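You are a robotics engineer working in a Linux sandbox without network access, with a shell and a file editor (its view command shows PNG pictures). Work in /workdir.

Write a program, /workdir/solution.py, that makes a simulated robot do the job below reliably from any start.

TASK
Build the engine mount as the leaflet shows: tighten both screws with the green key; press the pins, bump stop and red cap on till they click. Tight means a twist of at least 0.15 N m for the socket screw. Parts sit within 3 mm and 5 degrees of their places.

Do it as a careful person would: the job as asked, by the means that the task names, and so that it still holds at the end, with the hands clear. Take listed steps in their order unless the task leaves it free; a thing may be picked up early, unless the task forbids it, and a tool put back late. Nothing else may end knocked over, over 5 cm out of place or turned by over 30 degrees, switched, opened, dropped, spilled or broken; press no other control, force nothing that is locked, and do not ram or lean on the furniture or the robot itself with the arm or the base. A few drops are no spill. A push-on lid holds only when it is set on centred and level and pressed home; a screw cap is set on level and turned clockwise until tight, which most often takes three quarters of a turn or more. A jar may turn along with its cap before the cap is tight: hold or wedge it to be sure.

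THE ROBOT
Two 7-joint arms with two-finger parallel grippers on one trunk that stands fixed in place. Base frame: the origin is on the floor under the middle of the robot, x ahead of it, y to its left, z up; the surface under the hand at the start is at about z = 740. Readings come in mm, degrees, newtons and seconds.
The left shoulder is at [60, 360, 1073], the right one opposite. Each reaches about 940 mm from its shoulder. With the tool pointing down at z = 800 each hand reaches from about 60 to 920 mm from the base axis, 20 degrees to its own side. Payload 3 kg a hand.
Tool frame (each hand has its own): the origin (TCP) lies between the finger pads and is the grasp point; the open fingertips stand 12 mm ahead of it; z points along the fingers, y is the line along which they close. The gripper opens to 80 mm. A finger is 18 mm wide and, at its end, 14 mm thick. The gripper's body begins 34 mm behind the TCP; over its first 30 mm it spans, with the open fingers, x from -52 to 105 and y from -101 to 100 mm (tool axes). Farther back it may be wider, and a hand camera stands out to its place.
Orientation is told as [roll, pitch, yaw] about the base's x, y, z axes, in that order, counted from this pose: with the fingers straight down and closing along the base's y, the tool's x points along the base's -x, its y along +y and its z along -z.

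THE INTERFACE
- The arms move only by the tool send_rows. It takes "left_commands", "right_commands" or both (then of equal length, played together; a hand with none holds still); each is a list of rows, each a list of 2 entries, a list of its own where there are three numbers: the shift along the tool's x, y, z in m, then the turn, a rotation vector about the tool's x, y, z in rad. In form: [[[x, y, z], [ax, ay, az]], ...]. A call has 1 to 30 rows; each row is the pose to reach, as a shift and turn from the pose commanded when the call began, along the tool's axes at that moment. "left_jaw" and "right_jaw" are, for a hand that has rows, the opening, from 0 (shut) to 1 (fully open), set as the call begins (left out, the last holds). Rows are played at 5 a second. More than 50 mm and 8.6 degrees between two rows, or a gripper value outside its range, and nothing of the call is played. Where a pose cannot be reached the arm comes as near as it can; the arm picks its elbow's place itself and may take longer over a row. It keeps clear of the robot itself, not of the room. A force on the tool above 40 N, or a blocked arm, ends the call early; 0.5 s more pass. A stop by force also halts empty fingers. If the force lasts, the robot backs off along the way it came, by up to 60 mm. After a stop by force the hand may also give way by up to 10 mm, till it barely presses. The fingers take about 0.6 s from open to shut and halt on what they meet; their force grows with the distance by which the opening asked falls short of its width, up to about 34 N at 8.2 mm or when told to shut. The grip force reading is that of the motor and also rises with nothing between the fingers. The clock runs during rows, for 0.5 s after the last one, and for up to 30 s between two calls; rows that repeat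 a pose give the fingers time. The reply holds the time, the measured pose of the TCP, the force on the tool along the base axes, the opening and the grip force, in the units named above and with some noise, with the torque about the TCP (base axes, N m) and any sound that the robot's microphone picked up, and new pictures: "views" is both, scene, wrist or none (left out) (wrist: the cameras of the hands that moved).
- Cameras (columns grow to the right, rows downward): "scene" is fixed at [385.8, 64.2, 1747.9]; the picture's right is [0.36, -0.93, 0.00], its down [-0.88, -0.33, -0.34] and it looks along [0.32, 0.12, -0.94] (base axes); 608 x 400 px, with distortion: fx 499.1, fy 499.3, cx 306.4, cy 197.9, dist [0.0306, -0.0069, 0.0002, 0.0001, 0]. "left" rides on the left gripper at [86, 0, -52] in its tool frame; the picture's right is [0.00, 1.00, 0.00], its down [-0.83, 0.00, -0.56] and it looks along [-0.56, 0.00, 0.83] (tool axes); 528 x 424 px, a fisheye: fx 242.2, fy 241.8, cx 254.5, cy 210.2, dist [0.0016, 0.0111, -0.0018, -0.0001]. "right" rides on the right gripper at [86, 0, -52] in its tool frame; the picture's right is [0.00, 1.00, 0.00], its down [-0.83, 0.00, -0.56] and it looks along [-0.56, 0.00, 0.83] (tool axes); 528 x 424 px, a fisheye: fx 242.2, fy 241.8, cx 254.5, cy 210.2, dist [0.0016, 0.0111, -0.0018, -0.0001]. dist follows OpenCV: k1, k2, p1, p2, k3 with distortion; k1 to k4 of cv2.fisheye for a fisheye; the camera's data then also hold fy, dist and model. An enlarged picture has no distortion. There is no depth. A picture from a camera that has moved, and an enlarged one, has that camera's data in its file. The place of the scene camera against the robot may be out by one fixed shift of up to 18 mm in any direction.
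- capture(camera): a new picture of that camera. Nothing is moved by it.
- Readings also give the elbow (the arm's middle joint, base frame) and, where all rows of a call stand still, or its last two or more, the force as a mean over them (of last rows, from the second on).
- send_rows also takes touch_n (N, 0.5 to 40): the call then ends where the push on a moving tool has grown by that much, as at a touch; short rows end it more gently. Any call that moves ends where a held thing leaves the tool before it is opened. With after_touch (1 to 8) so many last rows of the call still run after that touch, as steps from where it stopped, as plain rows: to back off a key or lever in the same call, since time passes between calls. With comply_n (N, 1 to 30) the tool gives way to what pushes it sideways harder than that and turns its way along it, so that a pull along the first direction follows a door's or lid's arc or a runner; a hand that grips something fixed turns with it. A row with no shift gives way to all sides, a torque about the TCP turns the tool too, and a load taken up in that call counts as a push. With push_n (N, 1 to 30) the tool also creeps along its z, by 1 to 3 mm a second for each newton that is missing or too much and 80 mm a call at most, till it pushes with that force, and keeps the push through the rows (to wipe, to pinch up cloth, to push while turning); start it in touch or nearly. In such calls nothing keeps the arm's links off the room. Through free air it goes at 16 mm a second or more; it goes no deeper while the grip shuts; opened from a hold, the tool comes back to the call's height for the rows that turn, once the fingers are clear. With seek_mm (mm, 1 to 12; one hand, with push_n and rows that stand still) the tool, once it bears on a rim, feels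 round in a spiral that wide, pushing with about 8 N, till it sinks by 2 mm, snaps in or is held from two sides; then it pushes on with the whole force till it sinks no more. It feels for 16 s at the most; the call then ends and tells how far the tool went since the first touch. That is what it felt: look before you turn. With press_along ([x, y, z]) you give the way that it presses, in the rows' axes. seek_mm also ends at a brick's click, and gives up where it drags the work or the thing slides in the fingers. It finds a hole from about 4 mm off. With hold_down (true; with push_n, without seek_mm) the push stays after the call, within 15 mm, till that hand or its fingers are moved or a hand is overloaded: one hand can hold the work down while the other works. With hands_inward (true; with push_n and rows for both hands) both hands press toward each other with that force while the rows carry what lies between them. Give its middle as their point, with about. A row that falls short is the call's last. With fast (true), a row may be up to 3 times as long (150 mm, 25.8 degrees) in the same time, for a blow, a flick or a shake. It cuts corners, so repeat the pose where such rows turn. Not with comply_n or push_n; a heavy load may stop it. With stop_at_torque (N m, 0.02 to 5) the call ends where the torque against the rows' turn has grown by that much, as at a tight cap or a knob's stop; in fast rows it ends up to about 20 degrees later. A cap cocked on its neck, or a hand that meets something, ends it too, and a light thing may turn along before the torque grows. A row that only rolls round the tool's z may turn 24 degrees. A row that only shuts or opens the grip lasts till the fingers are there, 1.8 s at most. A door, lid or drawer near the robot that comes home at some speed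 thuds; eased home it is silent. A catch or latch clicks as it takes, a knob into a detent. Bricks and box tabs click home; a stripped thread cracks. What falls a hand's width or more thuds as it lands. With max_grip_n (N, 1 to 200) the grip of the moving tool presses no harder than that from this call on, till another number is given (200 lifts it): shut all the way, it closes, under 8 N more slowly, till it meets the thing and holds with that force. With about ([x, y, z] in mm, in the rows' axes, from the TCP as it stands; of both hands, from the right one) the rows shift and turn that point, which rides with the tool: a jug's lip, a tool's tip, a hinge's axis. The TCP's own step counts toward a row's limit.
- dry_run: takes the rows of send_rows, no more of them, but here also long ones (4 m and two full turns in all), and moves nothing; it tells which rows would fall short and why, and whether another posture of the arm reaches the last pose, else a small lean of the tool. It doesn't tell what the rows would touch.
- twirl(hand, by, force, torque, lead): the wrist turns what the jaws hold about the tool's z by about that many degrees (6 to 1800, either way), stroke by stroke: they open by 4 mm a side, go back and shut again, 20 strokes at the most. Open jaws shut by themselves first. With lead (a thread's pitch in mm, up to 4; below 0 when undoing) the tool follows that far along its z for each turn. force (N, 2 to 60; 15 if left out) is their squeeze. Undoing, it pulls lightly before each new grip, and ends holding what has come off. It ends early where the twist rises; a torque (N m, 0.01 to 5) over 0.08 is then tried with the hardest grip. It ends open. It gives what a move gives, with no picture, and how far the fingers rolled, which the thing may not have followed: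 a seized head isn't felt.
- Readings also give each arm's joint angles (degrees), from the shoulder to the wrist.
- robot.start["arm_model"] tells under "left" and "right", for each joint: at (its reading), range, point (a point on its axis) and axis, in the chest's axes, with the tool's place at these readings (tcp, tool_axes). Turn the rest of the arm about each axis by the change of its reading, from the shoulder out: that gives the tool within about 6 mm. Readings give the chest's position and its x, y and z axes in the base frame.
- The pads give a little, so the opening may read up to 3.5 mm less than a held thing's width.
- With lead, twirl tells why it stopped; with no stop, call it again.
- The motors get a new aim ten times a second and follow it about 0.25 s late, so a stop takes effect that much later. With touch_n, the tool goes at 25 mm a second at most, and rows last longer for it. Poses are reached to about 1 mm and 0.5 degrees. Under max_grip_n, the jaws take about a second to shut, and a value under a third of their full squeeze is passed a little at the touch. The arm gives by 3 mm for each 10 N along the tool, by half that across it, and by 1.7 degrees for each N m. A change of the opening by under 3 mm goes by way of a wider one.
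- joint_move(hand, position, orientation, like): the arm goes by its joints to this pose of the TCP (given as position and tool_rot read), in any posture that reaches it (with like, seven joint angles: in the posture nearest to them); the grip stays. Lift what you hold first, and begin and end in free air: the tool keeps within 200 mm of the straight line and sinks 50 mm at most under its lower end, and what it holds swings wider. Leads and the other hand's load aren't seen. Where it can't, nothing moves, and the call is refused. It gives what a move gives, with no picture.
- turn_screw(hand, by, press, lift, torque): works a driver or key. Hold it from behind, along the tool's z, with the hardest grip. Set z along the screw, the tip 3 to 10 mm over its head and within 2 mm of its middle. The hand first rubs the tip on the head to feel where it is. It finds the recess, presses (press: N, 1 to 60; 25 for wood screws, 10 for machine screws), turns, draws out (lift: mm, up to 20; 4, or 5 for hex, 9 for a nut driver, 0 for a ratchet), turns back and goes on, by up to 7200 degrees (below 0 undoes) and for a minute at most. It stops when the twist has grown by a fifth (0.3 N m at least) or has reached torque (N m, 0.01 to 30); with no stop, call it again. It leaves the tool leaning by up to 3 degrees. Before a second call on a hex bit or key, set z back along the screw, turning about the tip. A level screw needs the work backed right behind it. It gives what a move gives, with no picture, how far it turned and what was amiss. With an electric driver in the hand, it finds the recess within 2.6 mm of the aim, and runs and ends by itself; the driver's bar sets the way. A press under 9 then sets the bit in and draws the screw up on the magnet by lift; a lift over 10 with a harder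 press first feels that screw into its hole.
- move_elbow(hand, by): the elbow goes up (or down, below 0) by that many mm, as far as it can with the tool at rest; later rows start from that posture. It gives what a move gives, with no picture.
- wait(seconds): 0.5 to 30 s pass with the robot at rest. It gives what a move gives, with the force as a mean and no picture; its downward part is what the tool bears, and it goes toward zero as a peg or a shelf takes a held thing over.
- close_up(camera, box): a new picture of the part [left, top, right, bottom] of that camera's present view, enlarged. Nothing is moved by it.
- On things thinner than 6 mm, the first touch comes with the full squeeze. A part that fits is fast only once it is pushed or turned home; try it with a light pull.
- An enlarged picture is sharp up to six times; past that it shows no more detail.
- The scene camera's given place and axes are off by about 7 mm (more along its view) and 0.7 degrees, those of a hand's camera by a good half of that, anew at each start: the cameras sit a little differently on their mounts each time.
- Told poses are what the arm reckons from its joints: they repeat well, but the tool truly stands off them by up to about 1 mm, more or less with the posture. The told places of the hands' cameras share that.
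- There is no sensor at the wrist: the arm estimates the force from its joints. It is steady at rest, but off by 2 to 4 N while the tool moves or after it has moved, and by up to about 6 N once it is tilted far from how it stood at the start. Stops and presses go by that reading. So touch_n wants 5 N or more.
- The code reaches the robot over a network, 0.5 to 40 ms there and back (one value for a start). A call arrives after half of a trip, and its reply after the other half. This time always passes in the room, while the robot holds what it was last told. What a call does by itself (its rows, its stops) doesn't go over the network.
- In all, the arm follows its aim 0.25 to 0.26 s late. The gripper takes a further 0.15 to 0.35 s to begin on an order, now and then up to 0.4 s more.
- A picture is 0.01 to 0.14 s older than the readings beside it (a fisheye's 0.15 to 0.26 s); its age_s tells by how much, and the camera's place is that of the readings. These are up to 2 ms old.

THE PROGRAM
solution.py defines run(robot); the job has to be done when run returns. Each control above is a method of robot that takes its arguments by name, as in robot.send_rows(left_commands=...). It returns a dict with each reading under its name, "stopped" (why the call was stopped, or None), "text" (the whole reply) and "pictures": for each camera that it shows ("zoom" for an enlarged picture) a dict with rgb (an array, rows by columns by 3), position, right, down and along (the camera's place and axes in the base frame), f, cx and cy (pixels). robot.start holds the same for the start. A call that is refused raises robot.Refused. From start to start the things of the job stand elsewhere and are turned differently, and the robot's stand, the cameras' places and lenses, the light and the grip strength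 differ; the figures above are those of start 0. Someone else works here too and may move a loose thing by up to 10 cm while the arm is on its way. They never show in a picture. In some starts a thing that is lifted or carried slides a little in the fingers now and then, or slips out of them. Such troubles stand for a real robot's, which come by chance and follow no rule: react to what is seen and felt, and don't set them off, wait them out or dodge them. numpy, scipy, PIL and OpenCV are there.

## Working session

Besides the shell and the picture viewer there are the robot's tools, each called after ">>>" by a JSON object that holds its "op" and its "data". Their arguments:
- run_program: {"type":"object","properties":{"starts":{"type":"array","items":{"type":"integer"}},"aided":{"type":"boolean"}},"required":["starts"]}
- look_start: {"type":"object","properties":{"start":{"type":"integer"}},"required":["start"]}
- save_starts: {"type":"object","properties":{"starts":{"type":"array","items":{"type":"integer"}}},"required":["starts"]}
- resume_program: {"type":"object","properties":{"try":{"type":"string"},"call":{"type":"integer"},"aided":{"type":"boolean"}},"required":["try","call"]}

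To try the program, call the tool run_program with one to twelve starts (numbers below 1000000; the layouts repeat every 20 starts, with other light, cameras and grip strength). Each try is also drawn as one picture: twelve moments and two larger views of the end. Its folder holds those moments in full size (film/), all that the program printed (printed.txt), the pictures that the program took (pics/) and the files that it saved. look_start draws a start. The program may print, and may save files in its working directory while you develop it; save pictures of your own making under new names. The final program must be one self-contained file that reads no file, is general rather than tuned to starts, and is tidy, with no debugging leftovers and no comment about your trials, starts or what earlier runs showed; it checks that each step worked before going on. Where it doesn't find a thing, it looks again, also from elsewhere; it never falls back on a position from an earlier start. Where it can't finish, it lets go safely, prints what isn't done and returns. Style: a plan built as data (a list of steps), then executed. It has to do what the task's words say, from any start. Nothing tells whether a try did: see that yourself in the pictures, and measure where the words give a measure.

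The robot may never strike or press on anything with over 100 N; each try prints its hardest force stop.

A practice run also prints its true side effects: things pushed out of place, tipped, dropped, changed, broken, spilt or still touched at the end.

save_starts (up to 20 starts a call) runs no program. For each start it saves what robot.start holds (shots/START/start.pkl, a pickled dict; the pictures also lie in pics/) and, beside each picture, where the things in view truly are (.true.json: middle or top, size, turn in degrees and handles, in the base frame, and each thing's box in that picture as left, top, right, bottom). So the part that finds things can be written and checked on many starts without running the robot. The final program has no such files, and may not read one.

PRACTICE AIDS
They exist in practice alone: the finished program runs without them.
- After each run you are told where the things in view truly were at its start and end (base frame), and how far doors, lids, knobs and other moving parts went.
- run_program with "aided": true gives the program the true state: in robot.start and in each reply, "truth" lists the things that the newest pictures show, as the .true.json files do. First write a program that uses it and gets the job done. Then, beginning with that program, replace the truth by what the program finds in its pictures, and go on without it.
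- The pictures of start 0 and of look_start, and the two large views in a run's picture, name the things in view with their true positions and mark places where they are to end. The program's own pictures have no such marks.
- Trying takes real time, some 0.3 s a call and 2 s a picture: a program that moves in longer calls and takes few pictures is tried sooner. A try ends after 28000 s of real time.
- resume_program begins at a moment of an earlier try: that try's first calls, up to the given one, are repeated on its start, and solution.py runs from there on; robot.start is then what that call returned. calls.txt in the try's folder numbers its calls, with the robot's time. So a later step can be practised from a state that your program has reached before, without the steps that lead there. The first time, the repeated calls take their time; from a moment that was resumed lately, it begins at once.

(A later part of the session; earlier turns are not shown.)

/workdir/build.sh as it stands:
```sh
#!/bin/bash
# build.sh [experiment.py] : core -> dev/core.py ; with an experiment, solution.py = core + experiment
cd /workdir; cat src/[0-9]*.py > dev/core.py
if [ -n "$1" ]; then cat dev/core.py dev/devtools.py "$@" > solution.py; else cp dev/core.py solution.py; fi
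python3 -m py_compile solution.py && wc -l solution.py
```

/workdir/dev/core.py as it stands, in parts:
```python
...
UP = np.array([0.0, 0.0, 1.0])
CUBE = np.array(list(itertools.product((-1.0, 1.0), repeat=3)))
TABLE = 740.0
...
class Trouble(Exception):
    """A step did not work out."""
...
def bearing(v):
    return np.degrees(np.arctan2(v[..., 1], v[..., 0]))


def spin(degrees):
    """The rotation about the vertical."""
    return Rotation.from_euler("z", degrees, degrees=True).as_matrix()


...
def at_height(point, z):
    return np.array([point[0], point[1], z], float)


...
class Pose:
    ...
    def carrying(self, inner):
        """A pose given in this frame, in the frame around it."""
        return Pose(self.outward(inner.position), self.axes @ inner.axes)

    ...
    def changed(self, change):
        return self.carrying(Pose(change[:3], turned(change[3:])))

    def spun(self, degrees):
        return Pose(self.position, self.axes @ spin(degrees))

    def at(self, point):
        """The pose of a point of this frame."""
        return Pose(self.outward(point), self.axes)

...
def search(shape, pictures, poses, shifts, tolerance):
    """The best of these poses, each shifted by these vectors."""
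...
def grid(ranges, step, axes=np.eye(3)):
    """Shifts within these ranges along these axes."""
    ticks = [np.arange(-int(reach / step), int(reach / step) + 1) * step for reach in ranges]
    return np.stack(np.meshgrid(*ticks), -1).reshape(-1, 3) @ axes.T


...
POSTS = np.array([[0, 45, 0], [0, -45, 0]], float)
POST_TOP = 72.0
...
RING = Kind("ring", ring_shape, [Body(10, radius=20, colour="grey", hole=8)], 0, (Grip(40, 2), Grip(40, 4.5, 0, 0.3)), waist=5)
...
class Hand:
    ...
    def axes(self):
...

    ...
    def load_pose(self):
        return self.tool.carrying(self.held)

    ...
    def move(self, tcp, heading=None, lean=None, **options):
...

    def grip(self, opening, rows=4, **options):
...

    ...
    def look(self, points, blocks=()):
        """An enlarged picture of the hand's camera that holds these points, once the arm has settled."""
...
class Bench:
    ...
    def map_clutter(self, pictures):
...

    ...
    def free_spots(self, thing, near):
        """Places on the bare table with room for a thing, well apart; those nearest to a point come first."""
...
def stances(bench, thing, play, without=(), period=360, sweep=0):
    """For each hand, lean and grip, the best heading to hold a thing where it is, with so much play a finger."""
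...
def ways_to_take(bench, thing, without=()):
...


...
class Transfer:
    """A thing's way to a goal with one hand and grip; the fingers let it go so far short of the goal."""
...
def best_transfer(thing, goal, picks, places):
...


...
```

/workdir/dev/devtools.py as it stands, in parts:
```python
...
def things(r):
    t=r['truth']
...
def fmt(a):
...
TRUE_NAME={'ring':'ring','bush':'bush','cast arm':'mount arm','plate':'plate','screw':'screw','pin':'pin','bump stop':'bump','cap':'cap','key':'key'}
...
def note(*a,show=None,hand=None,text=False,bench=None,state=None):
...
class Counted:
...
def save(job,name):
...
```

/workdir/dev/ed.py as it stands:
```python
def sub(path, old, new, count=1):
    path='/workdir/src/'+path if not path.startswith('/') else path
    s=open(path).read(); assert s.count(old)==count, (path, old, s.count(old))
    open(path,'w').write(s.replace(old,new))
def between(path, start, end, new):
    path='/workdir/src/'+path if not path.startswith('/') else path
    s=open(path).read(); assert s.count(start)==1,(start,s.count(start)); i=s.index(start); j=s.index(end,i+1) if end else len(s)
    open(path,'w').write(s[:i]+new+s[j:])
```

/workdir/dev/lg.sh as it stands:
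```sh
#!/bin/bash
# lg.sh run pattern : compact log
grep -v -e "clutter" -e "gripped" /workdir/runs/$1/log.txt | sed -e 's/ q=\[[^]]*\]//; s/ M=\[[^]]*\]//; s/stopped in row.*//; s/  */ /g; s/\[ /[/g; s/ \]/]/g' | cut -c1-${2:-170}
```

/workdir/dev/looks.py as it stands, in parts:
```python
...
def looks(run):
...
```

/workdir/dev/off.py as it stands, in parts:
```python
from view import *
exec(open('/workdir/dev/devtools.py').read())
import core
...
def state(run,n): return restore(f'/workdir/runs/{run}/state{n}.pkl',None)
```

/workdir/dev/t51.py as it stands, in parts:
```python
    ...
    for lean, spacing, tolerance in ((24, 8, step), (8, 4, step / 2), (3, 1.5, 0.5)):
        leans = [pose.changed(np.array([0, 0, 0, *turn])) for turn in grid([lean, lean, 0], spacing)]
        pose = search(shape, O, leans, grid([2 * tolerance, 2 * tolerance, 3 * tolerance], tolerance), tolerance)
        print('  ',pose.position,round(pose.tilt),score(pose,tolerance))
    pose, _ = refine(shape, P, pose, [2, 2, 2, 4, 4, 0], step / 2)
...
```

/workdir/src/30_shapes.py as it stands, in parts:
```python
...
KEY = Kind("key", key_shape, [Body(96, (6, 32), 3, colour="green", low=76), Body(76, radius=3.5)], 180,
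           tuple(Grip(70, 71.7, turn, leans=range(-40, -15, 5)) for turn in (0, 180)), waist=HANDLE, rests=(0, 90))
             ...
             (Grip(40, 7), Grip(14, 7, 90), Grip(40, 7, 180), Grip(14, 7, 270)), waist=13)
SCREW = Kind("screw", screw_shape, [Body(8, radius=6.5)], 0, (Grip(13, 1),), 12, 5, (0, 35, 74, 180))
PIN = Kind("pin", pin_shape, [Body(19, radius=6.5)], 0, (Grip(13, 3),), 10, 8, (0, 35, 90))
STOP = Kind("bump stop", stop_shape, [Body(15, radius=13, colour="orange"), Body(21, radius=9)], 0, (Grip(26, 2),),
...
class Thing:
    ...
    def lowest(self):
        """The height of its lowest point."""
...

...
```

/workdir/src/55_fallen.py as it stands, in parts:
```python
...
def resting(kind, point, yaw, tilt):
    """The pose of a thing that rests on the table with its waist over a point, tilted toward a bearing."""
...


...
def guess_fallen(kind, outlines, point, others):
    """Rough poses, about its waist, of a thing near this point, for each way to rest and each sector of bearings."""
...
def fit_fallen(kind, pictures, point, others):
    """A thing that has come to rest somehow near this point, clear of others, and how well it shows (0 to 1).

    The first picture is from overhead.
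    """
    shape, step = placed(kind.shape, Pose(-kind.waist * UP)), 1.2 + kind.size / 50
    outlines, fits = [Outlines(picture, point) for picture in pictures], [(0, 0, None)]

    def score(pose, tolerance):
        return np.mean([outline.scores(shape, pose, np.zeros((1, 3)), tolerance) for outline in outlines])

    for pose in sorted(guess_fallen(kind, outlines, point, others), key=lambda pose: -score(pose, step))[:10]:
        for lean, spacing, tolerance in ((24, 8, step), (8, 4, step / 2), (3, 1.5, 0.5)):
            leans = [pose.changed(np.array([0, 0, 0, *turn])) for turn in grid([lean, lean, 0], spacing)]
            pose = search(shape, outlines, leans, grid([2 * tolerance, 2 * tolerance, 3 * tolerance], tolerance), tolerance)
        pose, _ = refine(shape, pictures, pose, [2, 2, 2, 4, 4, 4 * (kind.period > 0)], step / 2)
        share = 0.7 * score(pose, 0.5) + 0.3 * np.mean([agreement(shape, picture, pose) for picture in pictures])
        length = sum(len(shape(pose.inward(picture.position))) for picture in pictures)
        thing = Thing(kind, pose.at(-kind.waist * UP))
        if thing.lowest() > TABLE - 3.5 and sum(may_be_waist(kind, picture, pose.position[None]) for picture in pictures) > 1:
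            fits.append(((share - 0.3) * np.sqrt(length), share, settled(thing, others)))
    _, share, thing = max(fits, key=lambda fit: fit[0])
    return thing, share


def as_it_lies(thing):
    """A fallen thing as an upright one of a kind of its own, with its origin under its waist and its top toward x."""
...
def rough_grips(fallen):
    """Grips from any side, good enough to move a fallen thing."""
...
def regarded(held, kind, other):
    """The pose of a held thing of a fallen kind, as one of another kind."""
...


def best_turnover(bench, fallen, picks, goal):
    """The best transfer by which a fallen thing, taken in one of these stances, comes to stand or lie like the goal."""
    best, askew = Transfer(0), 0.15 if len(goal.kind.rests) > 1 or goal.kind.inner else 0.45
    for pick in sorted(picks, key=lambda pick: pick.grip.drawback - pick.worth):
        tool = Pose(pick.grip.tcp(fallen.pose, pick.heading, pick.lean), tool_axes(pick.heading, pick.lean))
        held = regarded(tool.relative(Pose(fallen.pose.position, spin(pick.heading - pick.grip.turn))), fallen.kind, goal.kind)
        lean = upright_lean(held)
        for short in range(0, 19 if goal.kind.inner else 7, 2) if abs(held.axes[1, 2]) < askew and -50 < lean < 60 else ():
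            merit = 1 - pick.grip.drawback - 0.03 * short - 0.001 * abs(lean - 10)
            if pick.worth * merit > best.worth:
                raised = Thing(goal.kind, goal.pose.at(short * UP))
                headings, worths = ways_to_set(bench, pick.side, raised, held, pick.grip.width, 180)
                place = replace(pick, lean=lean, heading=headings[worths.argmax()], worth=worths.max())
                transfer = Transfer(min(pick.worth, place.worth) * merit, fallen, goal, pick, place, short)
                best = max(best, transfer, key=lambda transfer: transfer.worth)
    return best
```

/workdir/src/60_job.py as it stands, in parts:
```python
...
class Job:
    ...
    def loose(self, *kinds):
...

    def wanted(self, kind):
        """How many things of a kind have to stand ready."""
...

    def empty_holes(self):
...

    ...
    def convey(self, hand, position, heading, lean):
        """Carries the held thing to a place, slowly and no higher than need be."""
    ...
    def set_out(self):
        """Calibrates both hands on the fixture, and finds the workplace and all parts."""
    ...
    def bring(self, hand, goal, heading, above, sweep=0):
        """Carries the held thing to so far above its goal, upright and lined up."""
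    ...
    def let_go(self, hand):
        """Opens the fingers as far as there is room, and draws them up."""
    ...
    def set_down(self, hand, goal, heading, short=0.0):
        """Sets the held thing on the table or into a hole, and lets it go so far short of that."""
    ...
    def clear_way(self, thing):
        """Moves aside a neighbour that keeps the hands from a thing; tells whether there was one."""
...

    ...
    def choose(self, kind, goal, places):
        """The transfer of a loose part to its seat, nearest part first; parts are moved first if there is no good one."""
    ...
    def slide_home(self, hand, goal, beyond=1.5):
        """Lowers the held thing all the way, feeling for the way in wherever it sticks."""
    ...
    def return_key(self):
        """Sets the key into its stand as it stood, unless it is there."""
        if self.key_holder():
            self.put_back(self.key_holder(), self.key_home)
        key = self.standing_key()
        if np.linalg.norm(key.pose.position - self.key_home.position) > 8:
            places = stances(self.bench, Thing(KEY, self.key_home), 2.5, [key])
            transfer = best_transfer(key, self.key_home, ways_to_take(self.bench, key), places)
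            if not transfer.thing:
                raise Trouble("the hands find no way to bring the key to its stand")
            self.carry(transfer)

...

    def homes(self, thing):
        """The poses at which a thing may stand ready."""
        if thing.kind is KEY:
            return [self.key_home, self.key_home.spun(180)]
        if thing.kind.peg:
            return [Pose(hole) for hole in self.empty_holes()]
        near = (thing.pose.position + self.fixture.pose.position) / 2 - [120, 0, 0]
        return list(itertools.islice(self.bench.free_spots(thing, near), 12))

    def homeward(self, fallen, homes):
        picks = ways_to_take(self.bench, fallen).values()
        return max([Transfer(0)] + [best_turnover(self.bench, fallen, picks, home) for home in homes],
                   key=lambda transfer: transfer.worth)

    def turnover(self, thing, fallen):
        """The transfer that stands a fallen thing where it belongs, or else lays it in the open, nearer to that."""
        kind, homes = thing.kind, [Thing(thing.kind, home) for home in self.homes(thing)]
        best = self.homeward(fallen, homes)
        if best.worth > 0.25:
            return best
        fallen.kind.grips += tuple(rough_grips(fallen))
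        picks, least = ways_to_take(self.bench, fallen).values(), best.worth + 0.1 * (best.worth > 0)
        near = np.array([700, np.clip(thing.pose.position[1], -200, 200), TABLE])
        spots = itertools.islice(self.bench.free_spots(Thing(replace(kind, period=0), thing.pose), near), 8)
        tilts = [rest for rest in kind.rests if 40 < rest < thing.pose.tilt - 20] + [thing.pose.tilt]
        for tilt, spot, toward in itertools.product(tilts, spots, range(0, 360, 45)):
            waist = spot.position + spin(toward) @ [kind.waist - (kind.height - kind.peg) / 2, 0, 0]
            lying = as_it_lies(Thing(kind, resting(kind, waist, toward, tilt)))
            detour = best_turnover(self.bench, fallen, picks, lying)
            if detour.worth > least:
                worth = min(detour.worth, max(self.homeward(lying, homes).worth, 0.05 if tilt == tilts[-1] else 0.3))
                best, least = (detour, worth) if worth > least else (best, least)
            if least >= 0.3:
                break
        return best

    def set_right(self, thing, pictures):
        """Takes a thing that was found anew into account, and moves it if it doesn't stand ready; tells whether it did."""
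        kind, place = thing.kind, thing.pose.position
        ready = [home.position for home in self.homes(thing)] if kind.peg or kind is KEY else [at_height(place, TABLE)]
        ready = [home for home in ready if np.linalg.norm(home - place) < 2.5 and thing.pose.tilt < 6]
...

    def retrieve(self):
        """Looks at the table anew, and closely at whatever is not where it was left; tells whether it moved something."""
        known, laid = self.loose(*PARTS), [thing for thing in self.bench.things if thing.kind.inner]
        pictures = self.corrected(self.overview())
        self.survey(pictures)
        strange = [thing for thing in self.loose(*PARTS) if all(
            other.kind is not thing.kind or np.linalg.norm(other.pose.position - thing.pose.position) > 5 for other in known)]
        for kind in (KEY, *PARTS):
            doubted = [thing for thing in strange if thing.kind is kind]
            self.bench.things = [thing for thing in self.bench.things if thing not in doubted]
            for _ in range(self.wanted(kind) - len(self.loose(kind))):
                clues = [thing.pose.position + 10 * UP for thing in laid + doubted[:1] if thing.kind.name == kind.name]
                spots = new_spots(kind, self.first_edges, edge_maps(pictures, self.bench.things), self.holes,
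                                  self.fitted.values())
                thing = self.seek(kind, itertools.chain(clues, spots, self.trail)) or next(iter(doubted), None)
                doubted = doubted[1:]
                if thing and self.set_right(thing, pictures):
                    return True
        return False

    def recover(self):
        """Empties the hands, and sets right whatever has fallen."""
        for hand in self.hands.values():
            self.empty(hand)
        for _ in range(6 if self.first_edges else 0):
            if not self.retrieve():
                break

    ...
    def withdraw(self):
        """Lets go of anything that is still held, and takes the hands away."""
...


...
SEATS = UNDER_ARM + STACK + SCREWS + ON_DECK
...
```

```bash
cd /workdir && cat > tmp/e.py <<'E'
import sys; sys.path.insert(0,'/workdir/dev')
from ed import *
sub('30_shapes.py','12, 5, (0, 35, 74, 180))','12, 7, (0, 35, 90, 180))')
sub('30_shapes.py','10, 8, (0, 35, 90))','10, 9.5, (0, 35, 90))')
sub('55_fallen.py','''    for pose in sorted(guess_fallen(''','''    def raised(pose, gap):
        return Pose(pose.position + max(TABLE + gap - Thing(kind, pose.at(-kind.waist * UP)).lowest(), 0) * UP, pose.axes)

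    for pose in sorted(guess_fallen(''')
sub('55_fallen.py','''            leans = [pose.changed(np.array([0, 0, 0, *turn])) for turn in grid([lean, lean, 0], spacing)]
            pose = search(shape, outlines, leans, grid([2 * tolerance, 2 * tolerance, 3 * tolerance], tolerance), tolerance)
''','''            leans = [raised(pose.changed(np.array([0, 0, 0, *turn])), 2.5 * tolerance - 0.5) for turn in grid([lean, lean, 0], spacing)]
            pose = search(shape, outlines, leans, tolerance * grid([2, 2, 3], 1), tolerance)
''')
sub('55_fallen.py','''        for short in range(0, 19 if goal.kind.inner else 7, 2) if abs(held.axes[1, 2]) < askew and -50 < lean < 60 else ():
''','''        for short in shorts if abs(held.axes[1, 2]) < askew and -50 < lean < 60 else ():
''')
sub('55_fallen.py','''    for pick in sorted(picks, key=lambda pick: pick.grip.drawback - pick.worth):
''','''    shorts = np.linspace(0, 18, 10) if goal.kind.inner else np.linspace(0, max(6, goal.kind.peg - 4), 5)
    for pick in sorted(picks, key=lambda pick: pick.grip.drawback - pick.worth):
''')
sub('55_fallen.py','''            merit = 1 - pick.grip.drawback''','''            merit = 1 - pick.grip.drawback''')
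open('/workdir/src/55_fallen.py','a').write('''

def homeward(bench, fallen, homes):
    """The best transfer by which a fallen thing comes to stand at one of its homes."""
    picks = ways_to_take(bench, fallen).values()
    return max([Transfer(0)] + [best_turnover(bench, fallen, picks, home) for home in homes], key=lambda transfer: transfer.worth)


def turnover(bench, thing, homes):
    """The transfer that stands a fallen thing at a home, or else lays it in the open, so that it can go there next."""
    kind, fallen = thing.kind, as_it_lies(thing)
    best = homeward(bench, fallen, homes)
    if best.worth > 0.25:
        return best
    fallen.kind.grips += tuple(rough_grips(fallen))
    picks, least = ways_to_take(bench, fallen).values(), best.worth + 0.1 * (best.worth > 0)
    near = np.array([700, np.clip(thing.pose.position[1], -200, 200), TABLE])
    spots = itertools.islice(bench.free_spots(Thing(replace(kind, period=0), thing.pose), near), 8)
    tilts = [rest for rest in kind.rests if 40 < rest < thing.pose.tilt - 30] + [thing.pose.tilt]
    for tilt, spot, toward in itertools.product(tilts, spots, range(0, 360, 45)):
        waist = spot.position + spin(toward) @ [kind.waist - (kind.height - kind.peg) / 2, 0, 0]
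        lying = as_it_lies(Thing(kind, resting(kind, waist, toward, tilt)))
        detour = best_turnover(bench, fallen, picks, lying)
        if detour.worth > least:
            worth = min(detour.worth, max(homeward(bench, lying, homes).worth, 0.05 * (tilt != tilts[-1])))
            best, least = (detour, worth) if worth > least else (best, least)
        if least >= 0.3:
            break
    return best
''')
between('60_job.py','    def homes(self, thing):','    def retrieve(self):','''    def homes(self, thing):
        """The poses at which a thing may stand ready; the key may also wait in a hole of the tray."""
        if thing.kind is KEY:
            return [self.key_home, self.key_home.spun(180),
                    *(Pose(hole - SCREW.peg * UP, spin(yaw)) for hole in self.empty_holes() for yaw in range(0, 360, 60))]
        if thing.kind.peg:
            return [Pose(hole) for hole in self.empty_holes()]
        near = (thing.pose.position + self.fixture.pose.position) / 2 - [120, 0, 0]
        return list(itertools.islice(self.bench.free_spots(thing, near), 12))

    def set_right(self, thing, pictures):
        """Takes a thing that was found anew into account, and moves it if it doesn't stand ready; tells whether it did."""
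        kind, place = thing.kind, thing.pose.position
        ready = [home.position for home in self.homes(thing)] if kind.peg or kind is KEY else [at_height(place, TABLE)]
        ready = [home for home in ready if np.linalg.norm(home - place) < 2.5 and thing.pose.tilt < 6 + 6 * (kind is KEY)]
        fallen = Thing(kind, Pose(at_height(place, ready[0][2]), spin(thing.pose.yaw))) if ready else as_it_lies(thing)
        self.bench.things.append(fallen)
        self.bench.map_clutter(pictures)
        if not ready:
            self.turn_over(thing, fallen)
        return not ready

    def turn_over(self, thing, fallen):
        """Takes a fallen thing, and stands it ready or lays it down so that it can be stood ready."""
        def planned():
            bench = replace(self.bench, things=[other for other in self.bench.things if other is not fallen])
            return turnover(bench, thing, fallen, [Thing(thing.kind, home) for home in self.homes(thing)])

        transfer = planned()
        if not transfer.thing and self.clear_way(fallen):
            transfer = planned()
        note("turnover", thing.kind.name, transfer.worth, transfer.pick, transfer.place, transfer.short, transfer.goal and (transfer.goal.pose.position, transfer.goal.kind is thing.kind))
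        if not transfer.thing:
            raise Trouble(f"the hands find no way to take the fallen {thing.kind.name}")
        hand, goal = self.hands[transfer.pick.side], transfer.goal
        self.pick(fallen, transfer.pick)
        hand.load, hand.held = Thing(goal.kind, goal.pose), regarded(hand.held, fallen.kind, goal.kind)
        hand.hold = replace(goal.kind.grips[0], width=hand.hold.width, slack=hand.hold.slack)
        self.set_down(hand, goal.pose, transfer.place.heading, transfer.short)
        if self.loose(KEY):
            self.return_key()

''')
sub('55_fallen.py','''def turnover(bench, thing, homes):''','''def turnover(bench, thing, fallen, homes):''')
sub('55_fallen.py','''    kind, fallen = thing.kind, as_it_lies(thing)
    best = homeward(bench, fallen, homes)
''','''    kind, best = thing.kind, homeward(bench, fallen, homes)
''')
sub('60_job.py','''            places = stances(self.bench, Thing(KEY, self.key_home), 2.5, [key])
            transfer = best_transfer(key, self.key_home, ways_to_take(self.bench, key), places)
            if not transfer.thing:
''','''            transfers = (best_transfer(key, home, ways_to_take(self.bench, key), stances(self.bench, Thing(KEY, home), 2.5, [key]))
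                         for home in (self.key_home, self.key_home.spun(180)))
            transfer = next((transfer for transfer in transfers if transfer.thing), None)
            if not transfer:
''')
E
python3 tmp/e.py && ./build.sh dev/full.py && cd dev && cat > t52.py <<'E'
from looks import *
core.note=lambda *a,**k:None
def go(run,st,kind,thing=None,n=None):
    job=state(run,st); L=looks(run)
    job.bench.things=[t for t in job.bench.things if not (t.kind is kind and t not in job.fitted.values())]
    thing=thing or Thing(kind,Pose(*L[n]['pose']))
    for i in range(4):
        fallen=as_it_lies(thing); t=time.time()
        tr=turnover(job.bench,thing,fallen,[Thing(kind,h) for h in job.homes(thing)])
        print(run,kind.name,thing.pose.position.round(),round(thing.pose.tilt),round(float(bearing(thing.pose.axes[:,2]))),'->%.2f'%tr.worth,fmt(tr.pick),fmt(tr.place),tr.short,tr.goal and (tr.goal.pose.position.round(),tr.goal.kind is kind),'%.0fs'%(time.time()-t))
        if not tr.goal or tr.goal.kind is kind: break
        thing=Thing(kind,tr.goal.pose.carrying(tr.goal.kind.inner))
go('040_start72',11,SCREW,n=107); go('040_start71',11,SCREW,n=67); go('040_start76',12,KEY,n=87); go('040_start76',12,KEY,n=71); go('040_start82',15,PIN,n=84)
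E
python3 t52.py; python3 t51.py | sed -n 3p
```

```text
2415 solution.py
040_start72 screw [747. 153. 746.] 88 135 ->0.38 <l c135 t-30 w13 tip3 turn0 0.64> <l c0 t60 w13 tip3 turn0 0.63> 8.0 (array([ 714., -191.,  756.]), True) 1s
040_start71 screw [ 694. -118.  748.] 177 75 ->0.35 <l c180 t-35 w13 tip3 turn0 0.97> <l c45 t55 w13 tip3 turn0 0.99> 16.0 (array([ 608., -108.,  740.]), False) 15s
040_start71 screw [ 603. -113.  746.] 90 45 ->0.58 <r c225 t45 w13 tip3 turn180 0.99> <r c290 t-45 w13 tip3 turn180 0.99> 8.0 (array([ 714., -234.,  756.]), True) 2s
040_start76 key [733. 112. 743.] 86 0 ->0.80 <l c0 t10 w70 tip1.5 turn0 0.99> <l c180 t10 w70 tip1.5 turn0 0.99> 0.0 (array([660., 114., 741.]), False) 11s
040_start76 key [746. 114. 749.] 90 -180 ->0.75 <r c180 t-35 w70 tip1.5 turn0 0.97> <r c60 t55 w70 tip1.5 turn0 0.98> 0.0 (array([ 714., -292.,  744.]), True) 2s
040_start76 key [ 893. -250.  756.] 89 176 ->0.63 <r c86 t15 w20 tip1.5 turn270 0.98> <r c270 t15 w20 tip1.5 turn270 0.99> 0.0 (array([ 676., -474.,  741.]), False) 3s
040_start76 key [ 590. -474.  749.] 90 0 ->0.71 <r c360 t-30 w70 tip1.5 turn0 0.93> <r c60 t60 w70 tip1.5 turn0 0.98> 0.0 (array([ 714., -292.,  744.]), True) 1s
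040_start82 pin [ 693. -280.  747.] 90 26 ->0.53 <r c206 t30 w13 tip4.510189136933036 turn180 0.75> <r c45 t30 w13 tip4.510189136933036 turn180 0.65> 0.0 (array([ 694., -202.,  740.]), False) 10s
040_start82 pin [ 701. -195.  747.] 90 -135 ->0.47 <r c225 t-35 w13 tip1.5 turn0 0.66> <r c270 t55 w13 tip1.5 turn0 0.67> 6.0 (array([ 714., -341.,  756.]), True) 2s
0.6528787055978336 (array([ 693.43, -280.07,  746.5 ]), 89.49035008022324)
```

```bash
cd /workdir && cp -r src bak/src_k && cat > dev/e26.py <<'E'
def drop(job,kind,rng):
    seat=[s for s in SEATS if s.kind is (SCREW if kind is KEY else kind)][int(rng.integers(2))]
    goal=job.fixture.pose.at(seat.place)
    opts=[(t,s) for t in job.loose(kind) for s in ways_to_take(job.bench,t).values()]
    thing,st=max(opts,key=lambda o:o[1].worth-.01*abs(o[1].lean-20)-o[1].grip.drawback); hand=job.hands[st.side]
    job.pick(thing,st); p0=hand.load_pose.position
    spot=next(job.bench.free_spots(Thing(RING,thing.pose),np.array([job.fixture.pose.position[0]-100,p0[1]+rng.uniform(0,1)*(goal.position[1]-p0[1]),740]))).position
    plain=hand.move
    job.convey(hand,spot+55*UP,hand.heading,hand.lean)
    lean=hand.lean+(25 if kind is KEY or hand.lean<15 else -30)
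    hand.move(hand.aim,lean=lean); hand.move(hand.aim+[0,30*rng.choice([-1,1]),0],step=8,opening=st.grip.width+8,rest=4)
    hand.move(at_height(hand.aim,980)); hand.grip(0,5); hand.look(hand.aim+CUBE*[400,400,0]-240*UP)
    T=[(np.round(t['centre']).astype(int).tolist(),t.get('tilt')) for t in TRUTH[0] or [] if TRUE_NAME[kind.name] in t['name'] and 'centre' in t and 'stand' not in t['name']]
    note('== DROPPED',kind.name,T,time.strftime('%H:%M:%S'))
def stash(job):
    goal=job.fixture.pose.at(POSTS[0]+(POST_TOP+7)*UP)
    tr=job.choose(SCREW,goal,stances(job.bench,Thing(SCREW,goal),2.5)); hand=job.hands[tr.pick.side]
    job.pick(tr.thing,tr.pick); job.bring(hand,goal,tr.place.heading,8); job.slide_home(hand,goal); job.let_go(hand); job.fitted['screw 1']=tr.thing
def run(robot):
    job=Job(Counted(robot)); job.set_out(); save(job,'state1.pkl')
    rng=np.random.default_rng(int(abs(job.fixture.pose.position).sum()*100)); t0=time.time()
    for i,kind in enumerate([(SCREW,KEY),(PIN,KEY),(SCREW,PIN)][int(rng.integers(3))]):
        try:
            if kind is KEY: stash(job)
            drop(job,kind,rng); save(job,f'state{i+2}.pkl')
        except (Trouble,robot.Refused) as e: note('TROUBLE in drop',kind.name,e)
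        job.sought.clear()
        for attempt in range(2):
            try:
                job.recover()
                if len(job.loose(kind))>=job.wanted(kind): note('== RECOVERED',kind.name,time.strftime('%H:%M:%S')); print('recovered',kind.name); break
            except (Trouble,robot.Refused) as e: note('TROUBLE',e)
        else:
            print('lost',kind.name); note('== LOST'); break
    job.withdraw()
E
sed -i 's/for _ in range(6 if self.first_edges else 0):/for _ in range(4 if self.first_edges else 0):/' src/60_job.py && ./build.sh dev/e26.py
```

```text
2448 solution.py
```

>>> {"op": "run_program", "data": {"starts": [42,47,49,51,52,53], "aided": true}}

```text
start 42: the program ran to its end; ended at 493 s after 236 calls; force stops 0; side effects: none; picture: runs/041_start42/film.png
truly, at the start (base frame, mm): rubber ring middle [733.0, -120.0, 745.0], turned -80.0 degrees; rubber ring middle [729.0, 18.0, 745.0], turned 64.0 degrees; rubber ring middle [636.0, 195.0, 745.0], turned 79.0 degrees; rubber ring middle [662.0, 120.0, 745.0], turned -23.0 degrees; mount bush middle [767.0, 94.0, 756.0], turned -23.0 degrees; mount bush middle [822.0, 84.0, 756.0], turned -60.0 degrees; cast mount arm middle [624.0, -91.0, 756.0], turned 177.0 degrees; ribbed top plate middle [684.0, -268.0, 748.0], turned -176.0 degrees; socket screw middle [714.0, -341.0, 754.0], turned -90.0 degrees; socket screw middle [714.0, -385.0, 754.0], turned -90.0 degrees; locating pin middle [714.0, -429.0, 761.0], turned -90.0 degrees; locating pin middle [762.0, -385.0, 761.0], turned -90.0 degrees; orange bump stop middle [762.0, -341.0, 761.0], turned -90.0 degrees; red thread cap middle [808.0, -550.0, 750.0], turned -139.0 degrees; green t-handle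 key middle [858.0, -380.0, 792.0], turned -90.0 degrees; green plug middle [770.0, 283.0, 763.0], turned 90.0 degrees
truly, at the end (base frame, mm): rubber ring middle [733.0, -120.0, 745.0], turned -80.0 degrees; rubber ring middle [729.0, 18.0, 745.0], turned 64.0 degrees; rubber ring middle [636.0, 195.0, 745.0], turned 79.0 degrees; rubber ring middle [662.0, 120.0, 745.0], turned -23.0 degrees; mount bush middle [767.0, 94.0, 756.0], turned -23.0 degrees; mount bush middle [822.0, 84.0, 756.0], turned -60.0 degrees; cast mount arm middle [624.0, -91.0, 756.0], turned 177.0 degrees; ribbed top plate middle [684.0, -268.0, 748.0], turned -176.0 degrees; socket screw middle [714.0, -341.0, 754.0], turned -102.0 degrees; socket screw middle [714.0, -385.0, 754.0], turned -90.0 degrees; locating pin middle [714.0, -429.0, 761.0], turned -1.0 degrees; locating pin middle [762.0, -385.0, 761.0], turned -90.0 degrees; orange bump stop middle [762.0, -341.0, 761.0], turned -90.0 degrees; red thread cap middle [808.0, -550.0, 750.0], turned -139.0 degrees; red plug middle [770.0, 447.0, 763.0], turned 90.0 degrees; red plug middle [770.0, 393.0, 763.0], turned 90.0 degrees
recovered pin
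recovered key

start 47: the program ran to its end; ended at 620 s after 290 calls; force stops 0; side effects: none; picture: runs/041_start47/film.png
truly, at the start (base frame, mm): rubber ring middle [775.0, 131.0, 745.0], turned 156.0 degrees; rubber ring middle [742.0, 203.0, 745.0], turned 57.0 degrees; rubber ring middle [638.0, 107.0, 745.0], turned 68.0 degrees; rubber ring middle [891.0, 71.0, 745.0], turned 51.0 degrees; mount bush middle [859.0, 187.0, 756.0], turned 7.0 degrees; mount bush middle [726.0, 68.0, 756.0], turned -66.0 degrees; cast mount arm middle [670.0, -65.0, 756.0], turned -96.0 degrees; ribbed top plate middle [622.0, -278.0, 748.0], turned -127.0 degrees; socket screw middle [714.0, -291.0, 754.0], turned -90.0 degrees; socket screw middle [714.0, -335.0, 754.0], turned -90.0 degrees; locating pin middle [714.0, -379.0, 761.0], turned -90.0 degrees; locating pin middle [762.0, -335.0, 761.0], turned -90.0 degrees; orange bump stop middle [762.0, -291.0, 761.0], turned -90.0 degrees; red thread cap middle [753.0, -46.0, 750.0], turned -63.0 degrees; green plug middle [770.0, 333.0, 763.0], turned 90.0 degrees; green t-handle key middle [858.0, -330.0, 792.0], turned -90.0 degrees
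truly, at the end (base frame, mm): rubber ring middle [775.0, 131.0, 745.0], turned 156.0 degrees; rubber ring middle [742.0, 203.0, 745.0], turned 57.0 degrees; rubber ring middle [638.0, 107.0, 745.0], turned 68.0 degrees; rubber ring middle [891.0, 71.0, 745.0], turned 51.0 degrees; mount bush middle [859.0, 187.0, 756.0], turned 7.0 degrees; mount bush middle [726.0, 68.0, 756.0], turned -66.0 degrees; cast mount arm middle [670.0, -65.0, 756.0], turned -96.0 degrees; ribbed top plate middle [622.0, -278.0, 748.0], turned -127.0 degrees; socket screw middle [715.0, -290.0, 754.0], turned -51.0 degrees; socket screw middle [714.0, -335.0, 754.0], turned 8.0 degrees; locating pin middle [714.0, -379.0, 761.0], turned -90.0 degrees; locating pin middle [762.0, -335.0, 761.0], turned -90.0 degrees; orange bump stop middle [762.0, -291.0, 761.0], turned -90.0 degrees; red thread cap middle [753.0, -46.0, 750.0], turned -63.0 degrees; red plug middle [770.0, 443.0, 763.0], turned 90.0 degrees; red plug middle [770.0, 497.0, 763.0], turned 90.0 degrees
recovered screw
recovered key

start 49: the program ran to its end; ended at 764 s after 350 calls; force stops 0; side effects: none; picture: runs/041_start49/film.png
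truly, at the start (base frame, mm): rubber ring middle [799.0, 237.0, 745.0], turned 103.0 degrees; rubber ring middle [668.0, 214.0, 745.0], turned 155.0 degrees; rubber ring middle [722.0, -62.0, 745.0], turned 15.0 degrees; rubber ring middle [617.0, 128.0, 745.0], turned 179.0 degrees; mount bush middle [809.0, -251.0, 756.0], turned 98.0 degrees; mount bush middle [865.0, 139.0, 756.0], turned -104.0 degrees; cast mount arm middle [622.0, -56.0, 756.0], turned -85.0 degrees; ribbed top plate middle [622.0, -207.0, 748.0], turned 30.0 degrees; socket screw middle [714.0, -241.0, 754.0], turned -90.0 degrees; socket screw middle [714.0, -285.0, 754.0], turned -90.0 degrees; locating pin middle [714.0, -329.0, 761.0], turned -90.0 degrees; locating pin middle [762.0, -285.0, 761.0], turned -90.0 degrees; orange bump stop middle [762.0, -241.0, 761.0], turned -90.0 degrees; red thread cap middle [708.0, 1.0, 750.0], turned 39.0 degrees; green t-handle key middle [858.0, -280.0, 792.0], turned -90.0 degrees
truly, at the end (base frame, mm): rubber ring middle [799.0, 237.0, 745.0], turned 103.0 degrees; rubber ring middle [668.0, 214.0, 745.0], turned 155.0 degrees; rubber ring middle [722.0, -62.0, 745.0], turned 15.0 degrees; rubber ring middle [617.0, 128.0, 745.0], turned 179.0 degrees; mount bush middle [809.0, -251.0, 756.0], turned 98.0 degrees; mount bush middle [865.0, 139.0, 756.0], turned -104.0 degrees; cast mount arm middle [622.0, -56.0, 756.0], turned -85.0 degrees; ribbed top plate middle [622.0, -207.0, 748.0], turned 30.0 degrees; socket screw middle [715.0, -286.0, 754.0], turned -74.0 degrees; socket screw middle [583.0, -225.0, 749.0], turned -11.0 degrees; locating pin middle [714.0, -329.0, 761.0], turned -90.0 degrees; locating pin middle [762.0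, -285.0, 761.0], turned -90.0 degrees; orange bump stop middle [762.0, -241.0, 761.0], turned -90.0 degrees; red thread cap middle [708.0, 1.0, 750.0], turned 39.0 degrees; green plug middle [770.0, 437.0, 763.0], turned 90.0 degrees; red plug middle [770.0, 493.0, 763.0], turned 90.0 degrees
lost screw

start 51: the program ran to its end; ended at 1454 s after 677 calls; force stops 1, the hardest at 52 N; side effects: none; picture: runs/041_start51/film.png
truly, at the start (base frame, mm): rubber ring middle [852.0, 265.0, 745.0], turned 157.0 degrees; rubber ring middle [671.0, 250.0, 745.0], turned -41.0 degrees; rubber ring middle [757.0, 204.0, 745.0], turned 179.0 degrees; rubber ring middle [602.0, 332.0, 745.0], turned -8.0 degrees; mount bush middle [594.0, 124.0, 756.0], turned 88.0 degrees; mount bush middle [607.0, 252.0, 756.0], turned -55.0 degrees; cast mount arm middle [658.0, 14.0, 756.0], turned 68.0 degrees; ribbed top plate middle [643.0, -210.0, 748.0], turned -78.0 degrees; socket screw middle [714.0, -191.0, 754.0], turned -90.0 degrees; socket screw middle [714.0, -235.0, 754.0], turned -90.0 degrees; locating pin middle [714.0, -279.0, 761.0], turned -90.0 degrees; locating pin middle [762.0, -235.0, 761.0], turned -90.0 degrees; orange bump stop middle [762.0, -191.0, 761.0], turned -90.0 degrees; red thread cap middle [855.0, 166.0, 750.0], turned 26.0 degrees; green t-handle key middle [858.0, -230.0, 792.0], turned -90.0 degrees; mount foot middle [818.0, -10.0, 782.0], turned -90.0 degrees
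truly, at the end (base frame, mm): rubber ring middle [852.0, 265.0, 745.0], turned 157.0 degrees; rubber ring middle [671.0, 250.0, 745.0], turned -41.0 degrees; rubber ring middle [757.0, 204.0, 745.0], turned 179.0 degrees; rubber ring middle [602.0, 332.0, 745.0], turned -8.0 degrees; mount bush middle [594.0, 124.0, 756.0], turned 88.0 degrees; mount bush middle [607.0, 252.0, 756.0], turned -55.0 degrees; cast mount arm middle [628.0, 26.0, 756.0], turned 44.0 degrees; ribbed top plate middle [640.0, -215.0, 748.0], turned -74.0 degrees; socket screw middle [610.0, -108.0, 810.0], turned 27.0 degrees; socket screw middle [597.0, -56.0, 750.0], turned 142.0 degrees; locating pin middle [714.0, -279.0, 761.0], turned -90.0 degrees; locating pin middle [762.0, -235.0, 761.0], turned -90.0 degrees; orange bump stop middle [762.0, -191.0, 761.0], turned -90.0 degrees; red thread cap middle [855.0, 166.0, 750.0], turned 26.0 degrees; green plug middle [770.0, 433.0, 763.0], turned 90.0 degrees; green plug middle [770.0, 487.0, 763.0], turned 90.0 degrees
recovered screw
lost key

start 52: the program ran to its end; ended at 766 s after 340 calls; force stops 1, the hardest at 47 N; side effects: none; picture: runs/041_start52/film.png
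truly, at the start (base frame, mm): rubber ring middle [579.0, 140.0, 745.0], turned -18.0 degrees; rubber ring middle [659.0, 84.0, 745.0], turned -107.0 degrees; rubber ring middle [723.0, 242.0, 745.0], turned 177.0 degrees; rubber ring middle [758.0, 332.0, 745.0], turned -36.0 degrees; mount bush middle [799.0, 224.0, 756.0], turned 0.0 degrees; mount bush middle [723.0, 109.0, 756.0], turned -164.0 degrees; cast mount arm middle [671.0, -33.0, 756.0], turned 2.0 degrees; ribbed top plate middle [601.0, -250.0, 748.0], turned 84.0 degrees; socket screw middle [714.0, -191.0, 754.0], turned -90.0 degrees; socket screw middle [714.0, -235.0, 754.0], turned -90.0 degrees; locating pin middle [714.0, -279.0, 761.0], turned -90.0 degrees; locating pin middle [762.0, -235.0, 761.0], turned -90.0 degrees; orange bump stop middle [762.0, -191.0, 761.0], turned -90.0 degrees; red thread cap middle [914.0, 204.0, 750.0], turned -65.0 degrees; green t-handle key middle [858.0, -230.0, 792.0], turned -90.0 degrees; green plug middle [770.0, 433.0, 763.0], turned 90.0 degrees
truly, at the end (base frame, mm): rubber ring middle [579.0, 140.0, 745.0], turned -18.0 degrees; rubber ring middle [655.0, 85.0, 745.0], turned -108.0 degrees; rubber ring middle [723.0, 242.0, 745.0], turned 177.0 degrees; rubber ring middle [758.0, 332.0, 745.0], turned -36.0 degrees; mount bush middle [799.0, 224.0, 756.0], turned 0.0 degrees; mount bush middle [724.0, 110.0, 756.0], turned -163.0 degrees; cast mount arm middle [664.0, -56.0, 756.0], turned 0.0 degrees; ribbed top plate middle [601.0, -250.0, 748.0], turned 84.0 degrees; socket screw middle [714.0, -192.0, 754.0], turned 7.0 degrees; socket screw middle [713.0, -235.0, 754.0], turned -157.0 degrees; locating pin middle [714.0, -279.0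, 761.0], turned -90.0 degrees; locating pin middle [762.0, -235.0, 761.0], turned -90.0 degrees; orange bump stop middle [762.0, -191.0, 761.0], turned -90.0 degrees; red thread cap middle [914.0, 204.0, 750.0], turned -65.0 degrees; green plug middle [770.0, 433.0, 763.0], turned 90.0 degrees; green plug middle [770.0, 487.0, 763.0], turned 90.0 degrees
recovered screw
recovered key

start 53: the program ran to its end; ended at 805 s after 367 calls; force stops 0; side effects: none; picture: runs/041_start53/film.png
truly, at the start (base frame, mm): rubber ring middle [597.0, 101.0, 745.0], turned -140.0 degrees; rubber ring middle [651.0, 264.0, 745.0], turned -10.0 degrees; rubber ring middle [892.0, 94.0, 745.0], turned -12.0 degrees; rubber ring middle [770.0, 80.0, 745.0], turned 170.0 degrees; mount bush middle [707.0, 188.0, 756.0], turned -105.0 degrees; mount bush middle [812.0, 245.0, 756.0], turned -117.0 degrees; cast mount arm middle [638.0, -87.0, 756.0], turned -139.0 degrees; ribbed top plate middle [612.0, -384.0, 748.0], turned -60.0 degrees; socket screw middle [714.0, -291.0, 754.0], turned -90.0 degrees; socket screw middle [714.0, -335.0, 754.0], turned -90.0 degrees; locating pin middle [714.0, -379.0, 761.0], turned -90.0 degrees; locating pin middle [762.0, -335.0, 761.0], turned -90.0 degrees; orange bump stop middle [762.0, -291.0, 761.0], turned -90.0 degrees; red thread cap middle [722.0, 54.0, 750.0], turned -90.0 degrees; green t-handle key middle [858.0, -330.0, 792.0], turned -90.0 degrees; mount foot middle [818.0, -110.0, 782.0], turned -90.0 degrees
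truly, at the end (base frame, mm): rubber ring middle [597.0, 101.0, 745.0], turned -140.0 degrees; rubber ring middle [651.0, 264.0, 745.0], turned -10.0 degrees; rubber ring middle [892.0, 94.0, 745.0], turned -12.0 degrees; rubber ring middle [770.0, 80.0, 745.0], turned 170.0 degrees; mount bush middle [707.0, 188.0, 756.0], turned -105.0 degrees; mount bush middle [812.0, 245.0, 756.0], turned -117.0 degrees; cast mount arm middle [637.0, -86.0, 756.0], turned -139.0 degrees; ribbed top plate middle [612.0, -384.0, 748.0], turned -60.0 degrees; socket screw middle [714.0, -291.0, 754.0], turned -90.0 degrees; socket screw middle [714.0, -335.0, 754.0], turned 136.0 degrees; locating pin middle [680.0, -18.0, 747.0], turned -28.0 degrees; locating pin middle [762.0, -335.0, 761.0], turned -90.0 degrees; orange bump stop middle [762.0, -291.0, 761.0], turned -90.0 degrees; red thread cap middle [722.0, 54.0, 750.0], turned -90.0 degrees; red plug middle [770.0, 443.0, 763.0], turned 90.0 degrees; red plug middle [770.0, 497.0, 763.0], turned 90.0 degrees
recovered screw
lost pin
```

```bash
cd /workdir; for r in 42 47 49 52 53 51; do echo == $r; dev/lg.sh 041_start$r 175 | grep -E "TROUBLE|turnover|seek|DROPPED|RECOV|STOP|SHORT" | head -24; done
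```

```text
== 42
[90] == DROPPED pin [([554, -391, 747], 90), ([762, -385, 761], 0)] 12:18:51
[125] seek pin [558.5 -388.5 750.] 0.81 [549.16 -390.38 746.54] 90.18 8.94 740.00 #5
[125] turnover pin 0.69 <r c189 t50 w13 tip3 turn180 0.99> <r c300 t-40 w13 tip3 turn180 0.99> 4.50 (array([713.89, -427.79, 756.]), True)
[170] == RECOVERED pin 12:21:56
[198] TROUBLE in drop key the screw doesn't go down
[234] == RECOVERED key 12:25:09
== 47
[90] == DROPPED screw [([714, -291, 754], 0), ([611, -138, 750], 180)] 12:19:23
[125] seek screw [611. -138. 750.] 0.67 [611.2 -136.95 748.34] 176.62 -77.29 740.00 #5
[125] turnover screw 0.34 <l c100 t-35 w13 tip3 turn0 0.96> <l c0 t55 w13 tip3 turn0 0.96> 16.00 (array([635., -174., 740.]), False)
[178] seek screw [635.35 -174.05 750.] 0.76 [628.53 -172.21 746.46] 90.43 0.21 740.00 #9
[178] turnover screw 0.41 <r c360 t-30 w13 tip1.5 turn0 0.72> <r c290 t60 w13 tip1.5 turn0 0.65> 8.00 (array([714.73, -333.55, 756.]), True)
[223] == RECOVERED screw 12:25:54
[252] TROUBLE in drop key the screw doesn't go down
[288] == RECOVERED key 12:29:04
== 49
[90] == DROPPED screw [([714, -241, 754], 0), ([583, -225, 749], 82)] 12:19:13
[125] seek screw [738.5 -216. 750.] 0.42 [731.16 -213.14 746.53] 76.45 174.21 740.00 #5
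[138] seek screw [788. -4.5 750.] 0.51 [784.9 8.64 760.37] 107.55 -94.30 752.00 #6
[147] seek screw [864.5 -160.5 750.] 0.47 [864.31 -161.59 750.71] 46.15 -145.80 740.00 #7
[156] seek screw [803. -187.5 750.] 0.38 [778.5 -169.41 748.01] 103.63 3.62 740.00 #8
[169] seek screw [762.5 -15. 750.] 0.43 [784.06 5.47 752.73] 69.76 -84.50 745.11 #9
[178] seek screw [825.5 -177. 750.] 0.38 [827.26 -156.14 780.33] 76.98 -0.27 774.50 #10
[218] seek screw [864.5 30. 750.] 0.50 [863.79 48.3 751.59] 36.62 -170.78 740.00 #12
[228] seek screw [935. 61.5 750.] 0.59 [959.27 54.81 753.22] 105.90 69.07 744.99 #13
[237] seek screw [698. -232.5 750.] 0.73 [715.24 -241.42 755.] 11.71 143.67 742.58 #14
[237] turnover screw 0.48 <r c144 t10 w13 tip6 turn0 0.61> <r c140 t22 w13 tip6 turn0 0.99> 0.00 (array([714.16, -284.85, 756.]), True)
[293] seek screw [933.5 61.5 750.] 0.54 [911.6 89.54 815.97] 58.30 -21.70 806.64 #19
[302] seek screw [740. -352.5 750.] 0.45 [738.02 -355.16 751.] 170.42 -92.77 742.16 #20
[315] seek screw [836. 18. 750.] 0.51 [853.34 9.84 758.67] 92.10 -88.28 752.00 #21
[324] seek screw [696.5 -234. 750.] 0.49 [707.32 -240.18 752.76] 102.81 173.95 744.84 #22
[337] seek screw [530. 48. 750.] 0.34 [541.5 63.52 747.28] 97.15 -79.64 740.00 #23
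[348] seek screw [668. 463.5 750.] 0.47 [656.95 475.36 759.49] 105.69 -94.48 751.31 #24
== 52
[90] == DROPPED screw [([714, -191, 754], 0), ([610, -134, 746], 89)] 12:19:23
[125] seek screw [614. -135. 750.] 0.79 [612.15 -133.82 746.49] 90.73 -3.13 740.00 #5
[125] turnover screw 0.58 <r c177 t45 w13 tip3 turn180 0.98> <r c290 t-45 w13 tip3 turn180 0.99> 8.00 (array([713.78, -234.32, 756.]), True)
[170] == RECOVERED screw 12:23:01
[199] TROUBLE in drop key the screw doesn't go down
[200] STOP 
[244] seek screw [776. -25.5 750.] 0.37 [770.39 -27.21 786.74] 102.98 156.72 778.80 #15
[257] seek screw [843.5 58.5 750.] 0.58 [852.65 62.34 755.71] 104.48 95.39 747.69 #16
[270] seek screw [734. 69. 750.] 0.85 [715.22 81.63 820.12] 27.51 69.06 807.97 #17
[270] turnover screw 0.79 <l c69 t30 w13 tip1.5 turn0 1.00> <l c280 t58 w13 tip1.5 turn0 0.96> 2.00 (array([713.95, -190.45, 756.]), True)
[338] seek cast arm [663.93 -31.09 750.] 0.85 [664.35 -31.13 740.] 0.33 -120.55 740.00 #23
[338] == RECOVERED key 12:32:07
== 53
[90] == DROPPED screw [([714, -291, 754], 0), ([710, -147, 746], 74)] 12:19:51
[125] seek screw [708.5 -147. 750.] 0.76 [709.5 -145.36 746.97] 73.92 111.65 740.00 #5
[125] turnover screw 0.30 <r c112 t-15 w13 tip1.5 turn0 0.42> <r c300 t59 w13 tip1.5 turn0 0.60> 6.00 (array([714.45, -334.94, 756.]), True)
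[170] == RECOVERED screw 12:23:20
[188] == DROPPED pin [([680, -18, 747], 90), ([762, -335, 761], 0)] 12:23:57
[227] seek pin [678.5 -13.5 750.] 0.54 [682.06 -14. 746.51] 90.03 -118.20 740.00 #13
[238] seek pin [807.5 570. 750.] 0.49 [765.65 553.7 781.8] 102.69 -1.89 772.68 #14
[247] seek pin [866. 597. 750.] 0.33 [839.81 602.9 755.24] 100.73 -0.37 746.49 #15
[256] seek pin [777.5 556.5 750.] 0.50 [773.27 553.02 780.94] 91.80 172.61 774.05 #16
[265] seek pin [903.5 423. 750.] 0
[276] seek pin [720.5 -394.5 750.] 0.48 [731.3 -405.99 751.1] 114.04 -1.71 740.00 #17
[312] seek pin [788. -193.5 750.] 0.58 [785.69 -184.19 755.66] 98.11 97.60 747.48 #19
[321] seek pin [860. -162. 750.] 0.49 [849.72 -177.91 766.27] 79.03 -86.75 760.00 #20
[332] seek pin [842. 394.5 750.] 0.36 [849.09 383.04 750.92] 95.73 5.37 743.19 #21
[341] seek pin [774.5 364.5 750.] 0.50 [765.2 387.72 780.72] 92.74 -5.99 773.63 #22
[356] seek pin [771.5 -10.5 750.] 0.56 [783.15 -42.11 758.49] 88.01 82.82 752.00 #23
[365] seek pin [759.5 -207. 750.] 0.52 [783.32 -176.96 753.9] 75.50 -81.98 747.65 #24
[365] turnover pin 0 None None 0 None
[365] TROUBLE the hands find no way to take the fallen pin
== 51
[90] == DROPPED screw [([714, -191, 754], 0), ([623, -52, 750], 180)] 12:19:29
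[129] seek screw [623. -55.5 750.] 0.60 [622.73 -51.41 748.47] 175.21 -56.70 740.00 #5
[138] seek screw [530. -385.5 750.] 0.33 [542.26 -378.04 746.4] 89.99 -81.83 740.00 #6
[147] seek screw [530. -528. 750.] 0.40 [541.78 -501.82 748.2] 66.17 -89.99 740.00 #7
[156] seek screw [712.27 -121.09 750.] 0.33 [733.62 -144.58 815.14] 58.77 95.50 805.87 #8
[165] seek screw [715. -158.92 750.] 0.46 [735.39 -165.58 751.91] 32.23 -130.28 740.00 #9
[174] seek screw [715.57 -196.83 750.] 0.74 [714.93 -191.32 755.74] 9.81 123.41 743.35 #10
[174] turnover screw 0.54 <r c303 t30 w13 tip3 turn180 0.62> <r c150 t20 w13 tip3 turn180 0.98> 0.00 (array([714.32, -234.48, 756.]), True)
[236] seek screw [623. -55.5 750.] 0.64 [623. -51.32 748.13] 178.75 -22.67 740.00 #16
[245] seek screw [712.97 -233.87 750.] 0.78 [715.83 -234.74 755.52] 5.79 150.17 743.25 #17
[245] turnover screw 0.59 <r c250 t10 w13 tip3 turn0 0.66> <r c150 t10 w13 tip3 turn0 0.98> 0.00 (array([714.34, -190.54, 756.]), True)
[302] seek screw [623. -55.5 750.] 0.61 [622.78 -51.48 748.54] 174.51 -55.26 740.00 #22
[315] seek screw [530. 67.5 750.] 0.35 [537.95 45.88 752.43] 117.55 84.18 743.31 #23
[326] seek screw [903.5 417. 750.] 0
[337] seek screw [714.79 -194.3 750.] 0.76 [715.5 -189.61 755.65] 4.15 -127.87 743.44 #24
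[337] turnover screw 0.59 <r c200 t10 w13 tip3 turn0 0.66> <r c150 t10 w13 tip3 turn0 0.98> 0.00 (array([714.32, -234.48, 756.]), True)
[394] seek screw [623. -55.5 750.] 0.62 [622.68 -51.46 748.51] 174.76 -57.38 740.00 #29
[402] seek screw [948.5 264. 750.] 0.34 [960.29 274.65 809.05] 21.94 -73.42 796.71 #30
[413] seek screw [715.24 -231.61 750.] 0.77 [715.55 -233.44 755.64] 5.76 -125.09 743.37 #31
[413] turnover screw 0.59 <r c280 t10 w13 tip3 turn0 0.67> <r c150 t10 w13 tip3 turn0 0.98> 0.00 (array([714.34, -190.54, 756.]), True)
[431] == RECOVERED screw 12:34:30
[461] TROUBLE in drop key the screw doesn't go down
[462] STOP 
[506] seek screw [747.5 -72. 750.] 0.36 [756.74 -80.77 770.36] 86.46 -19.76 763.98 #40
```

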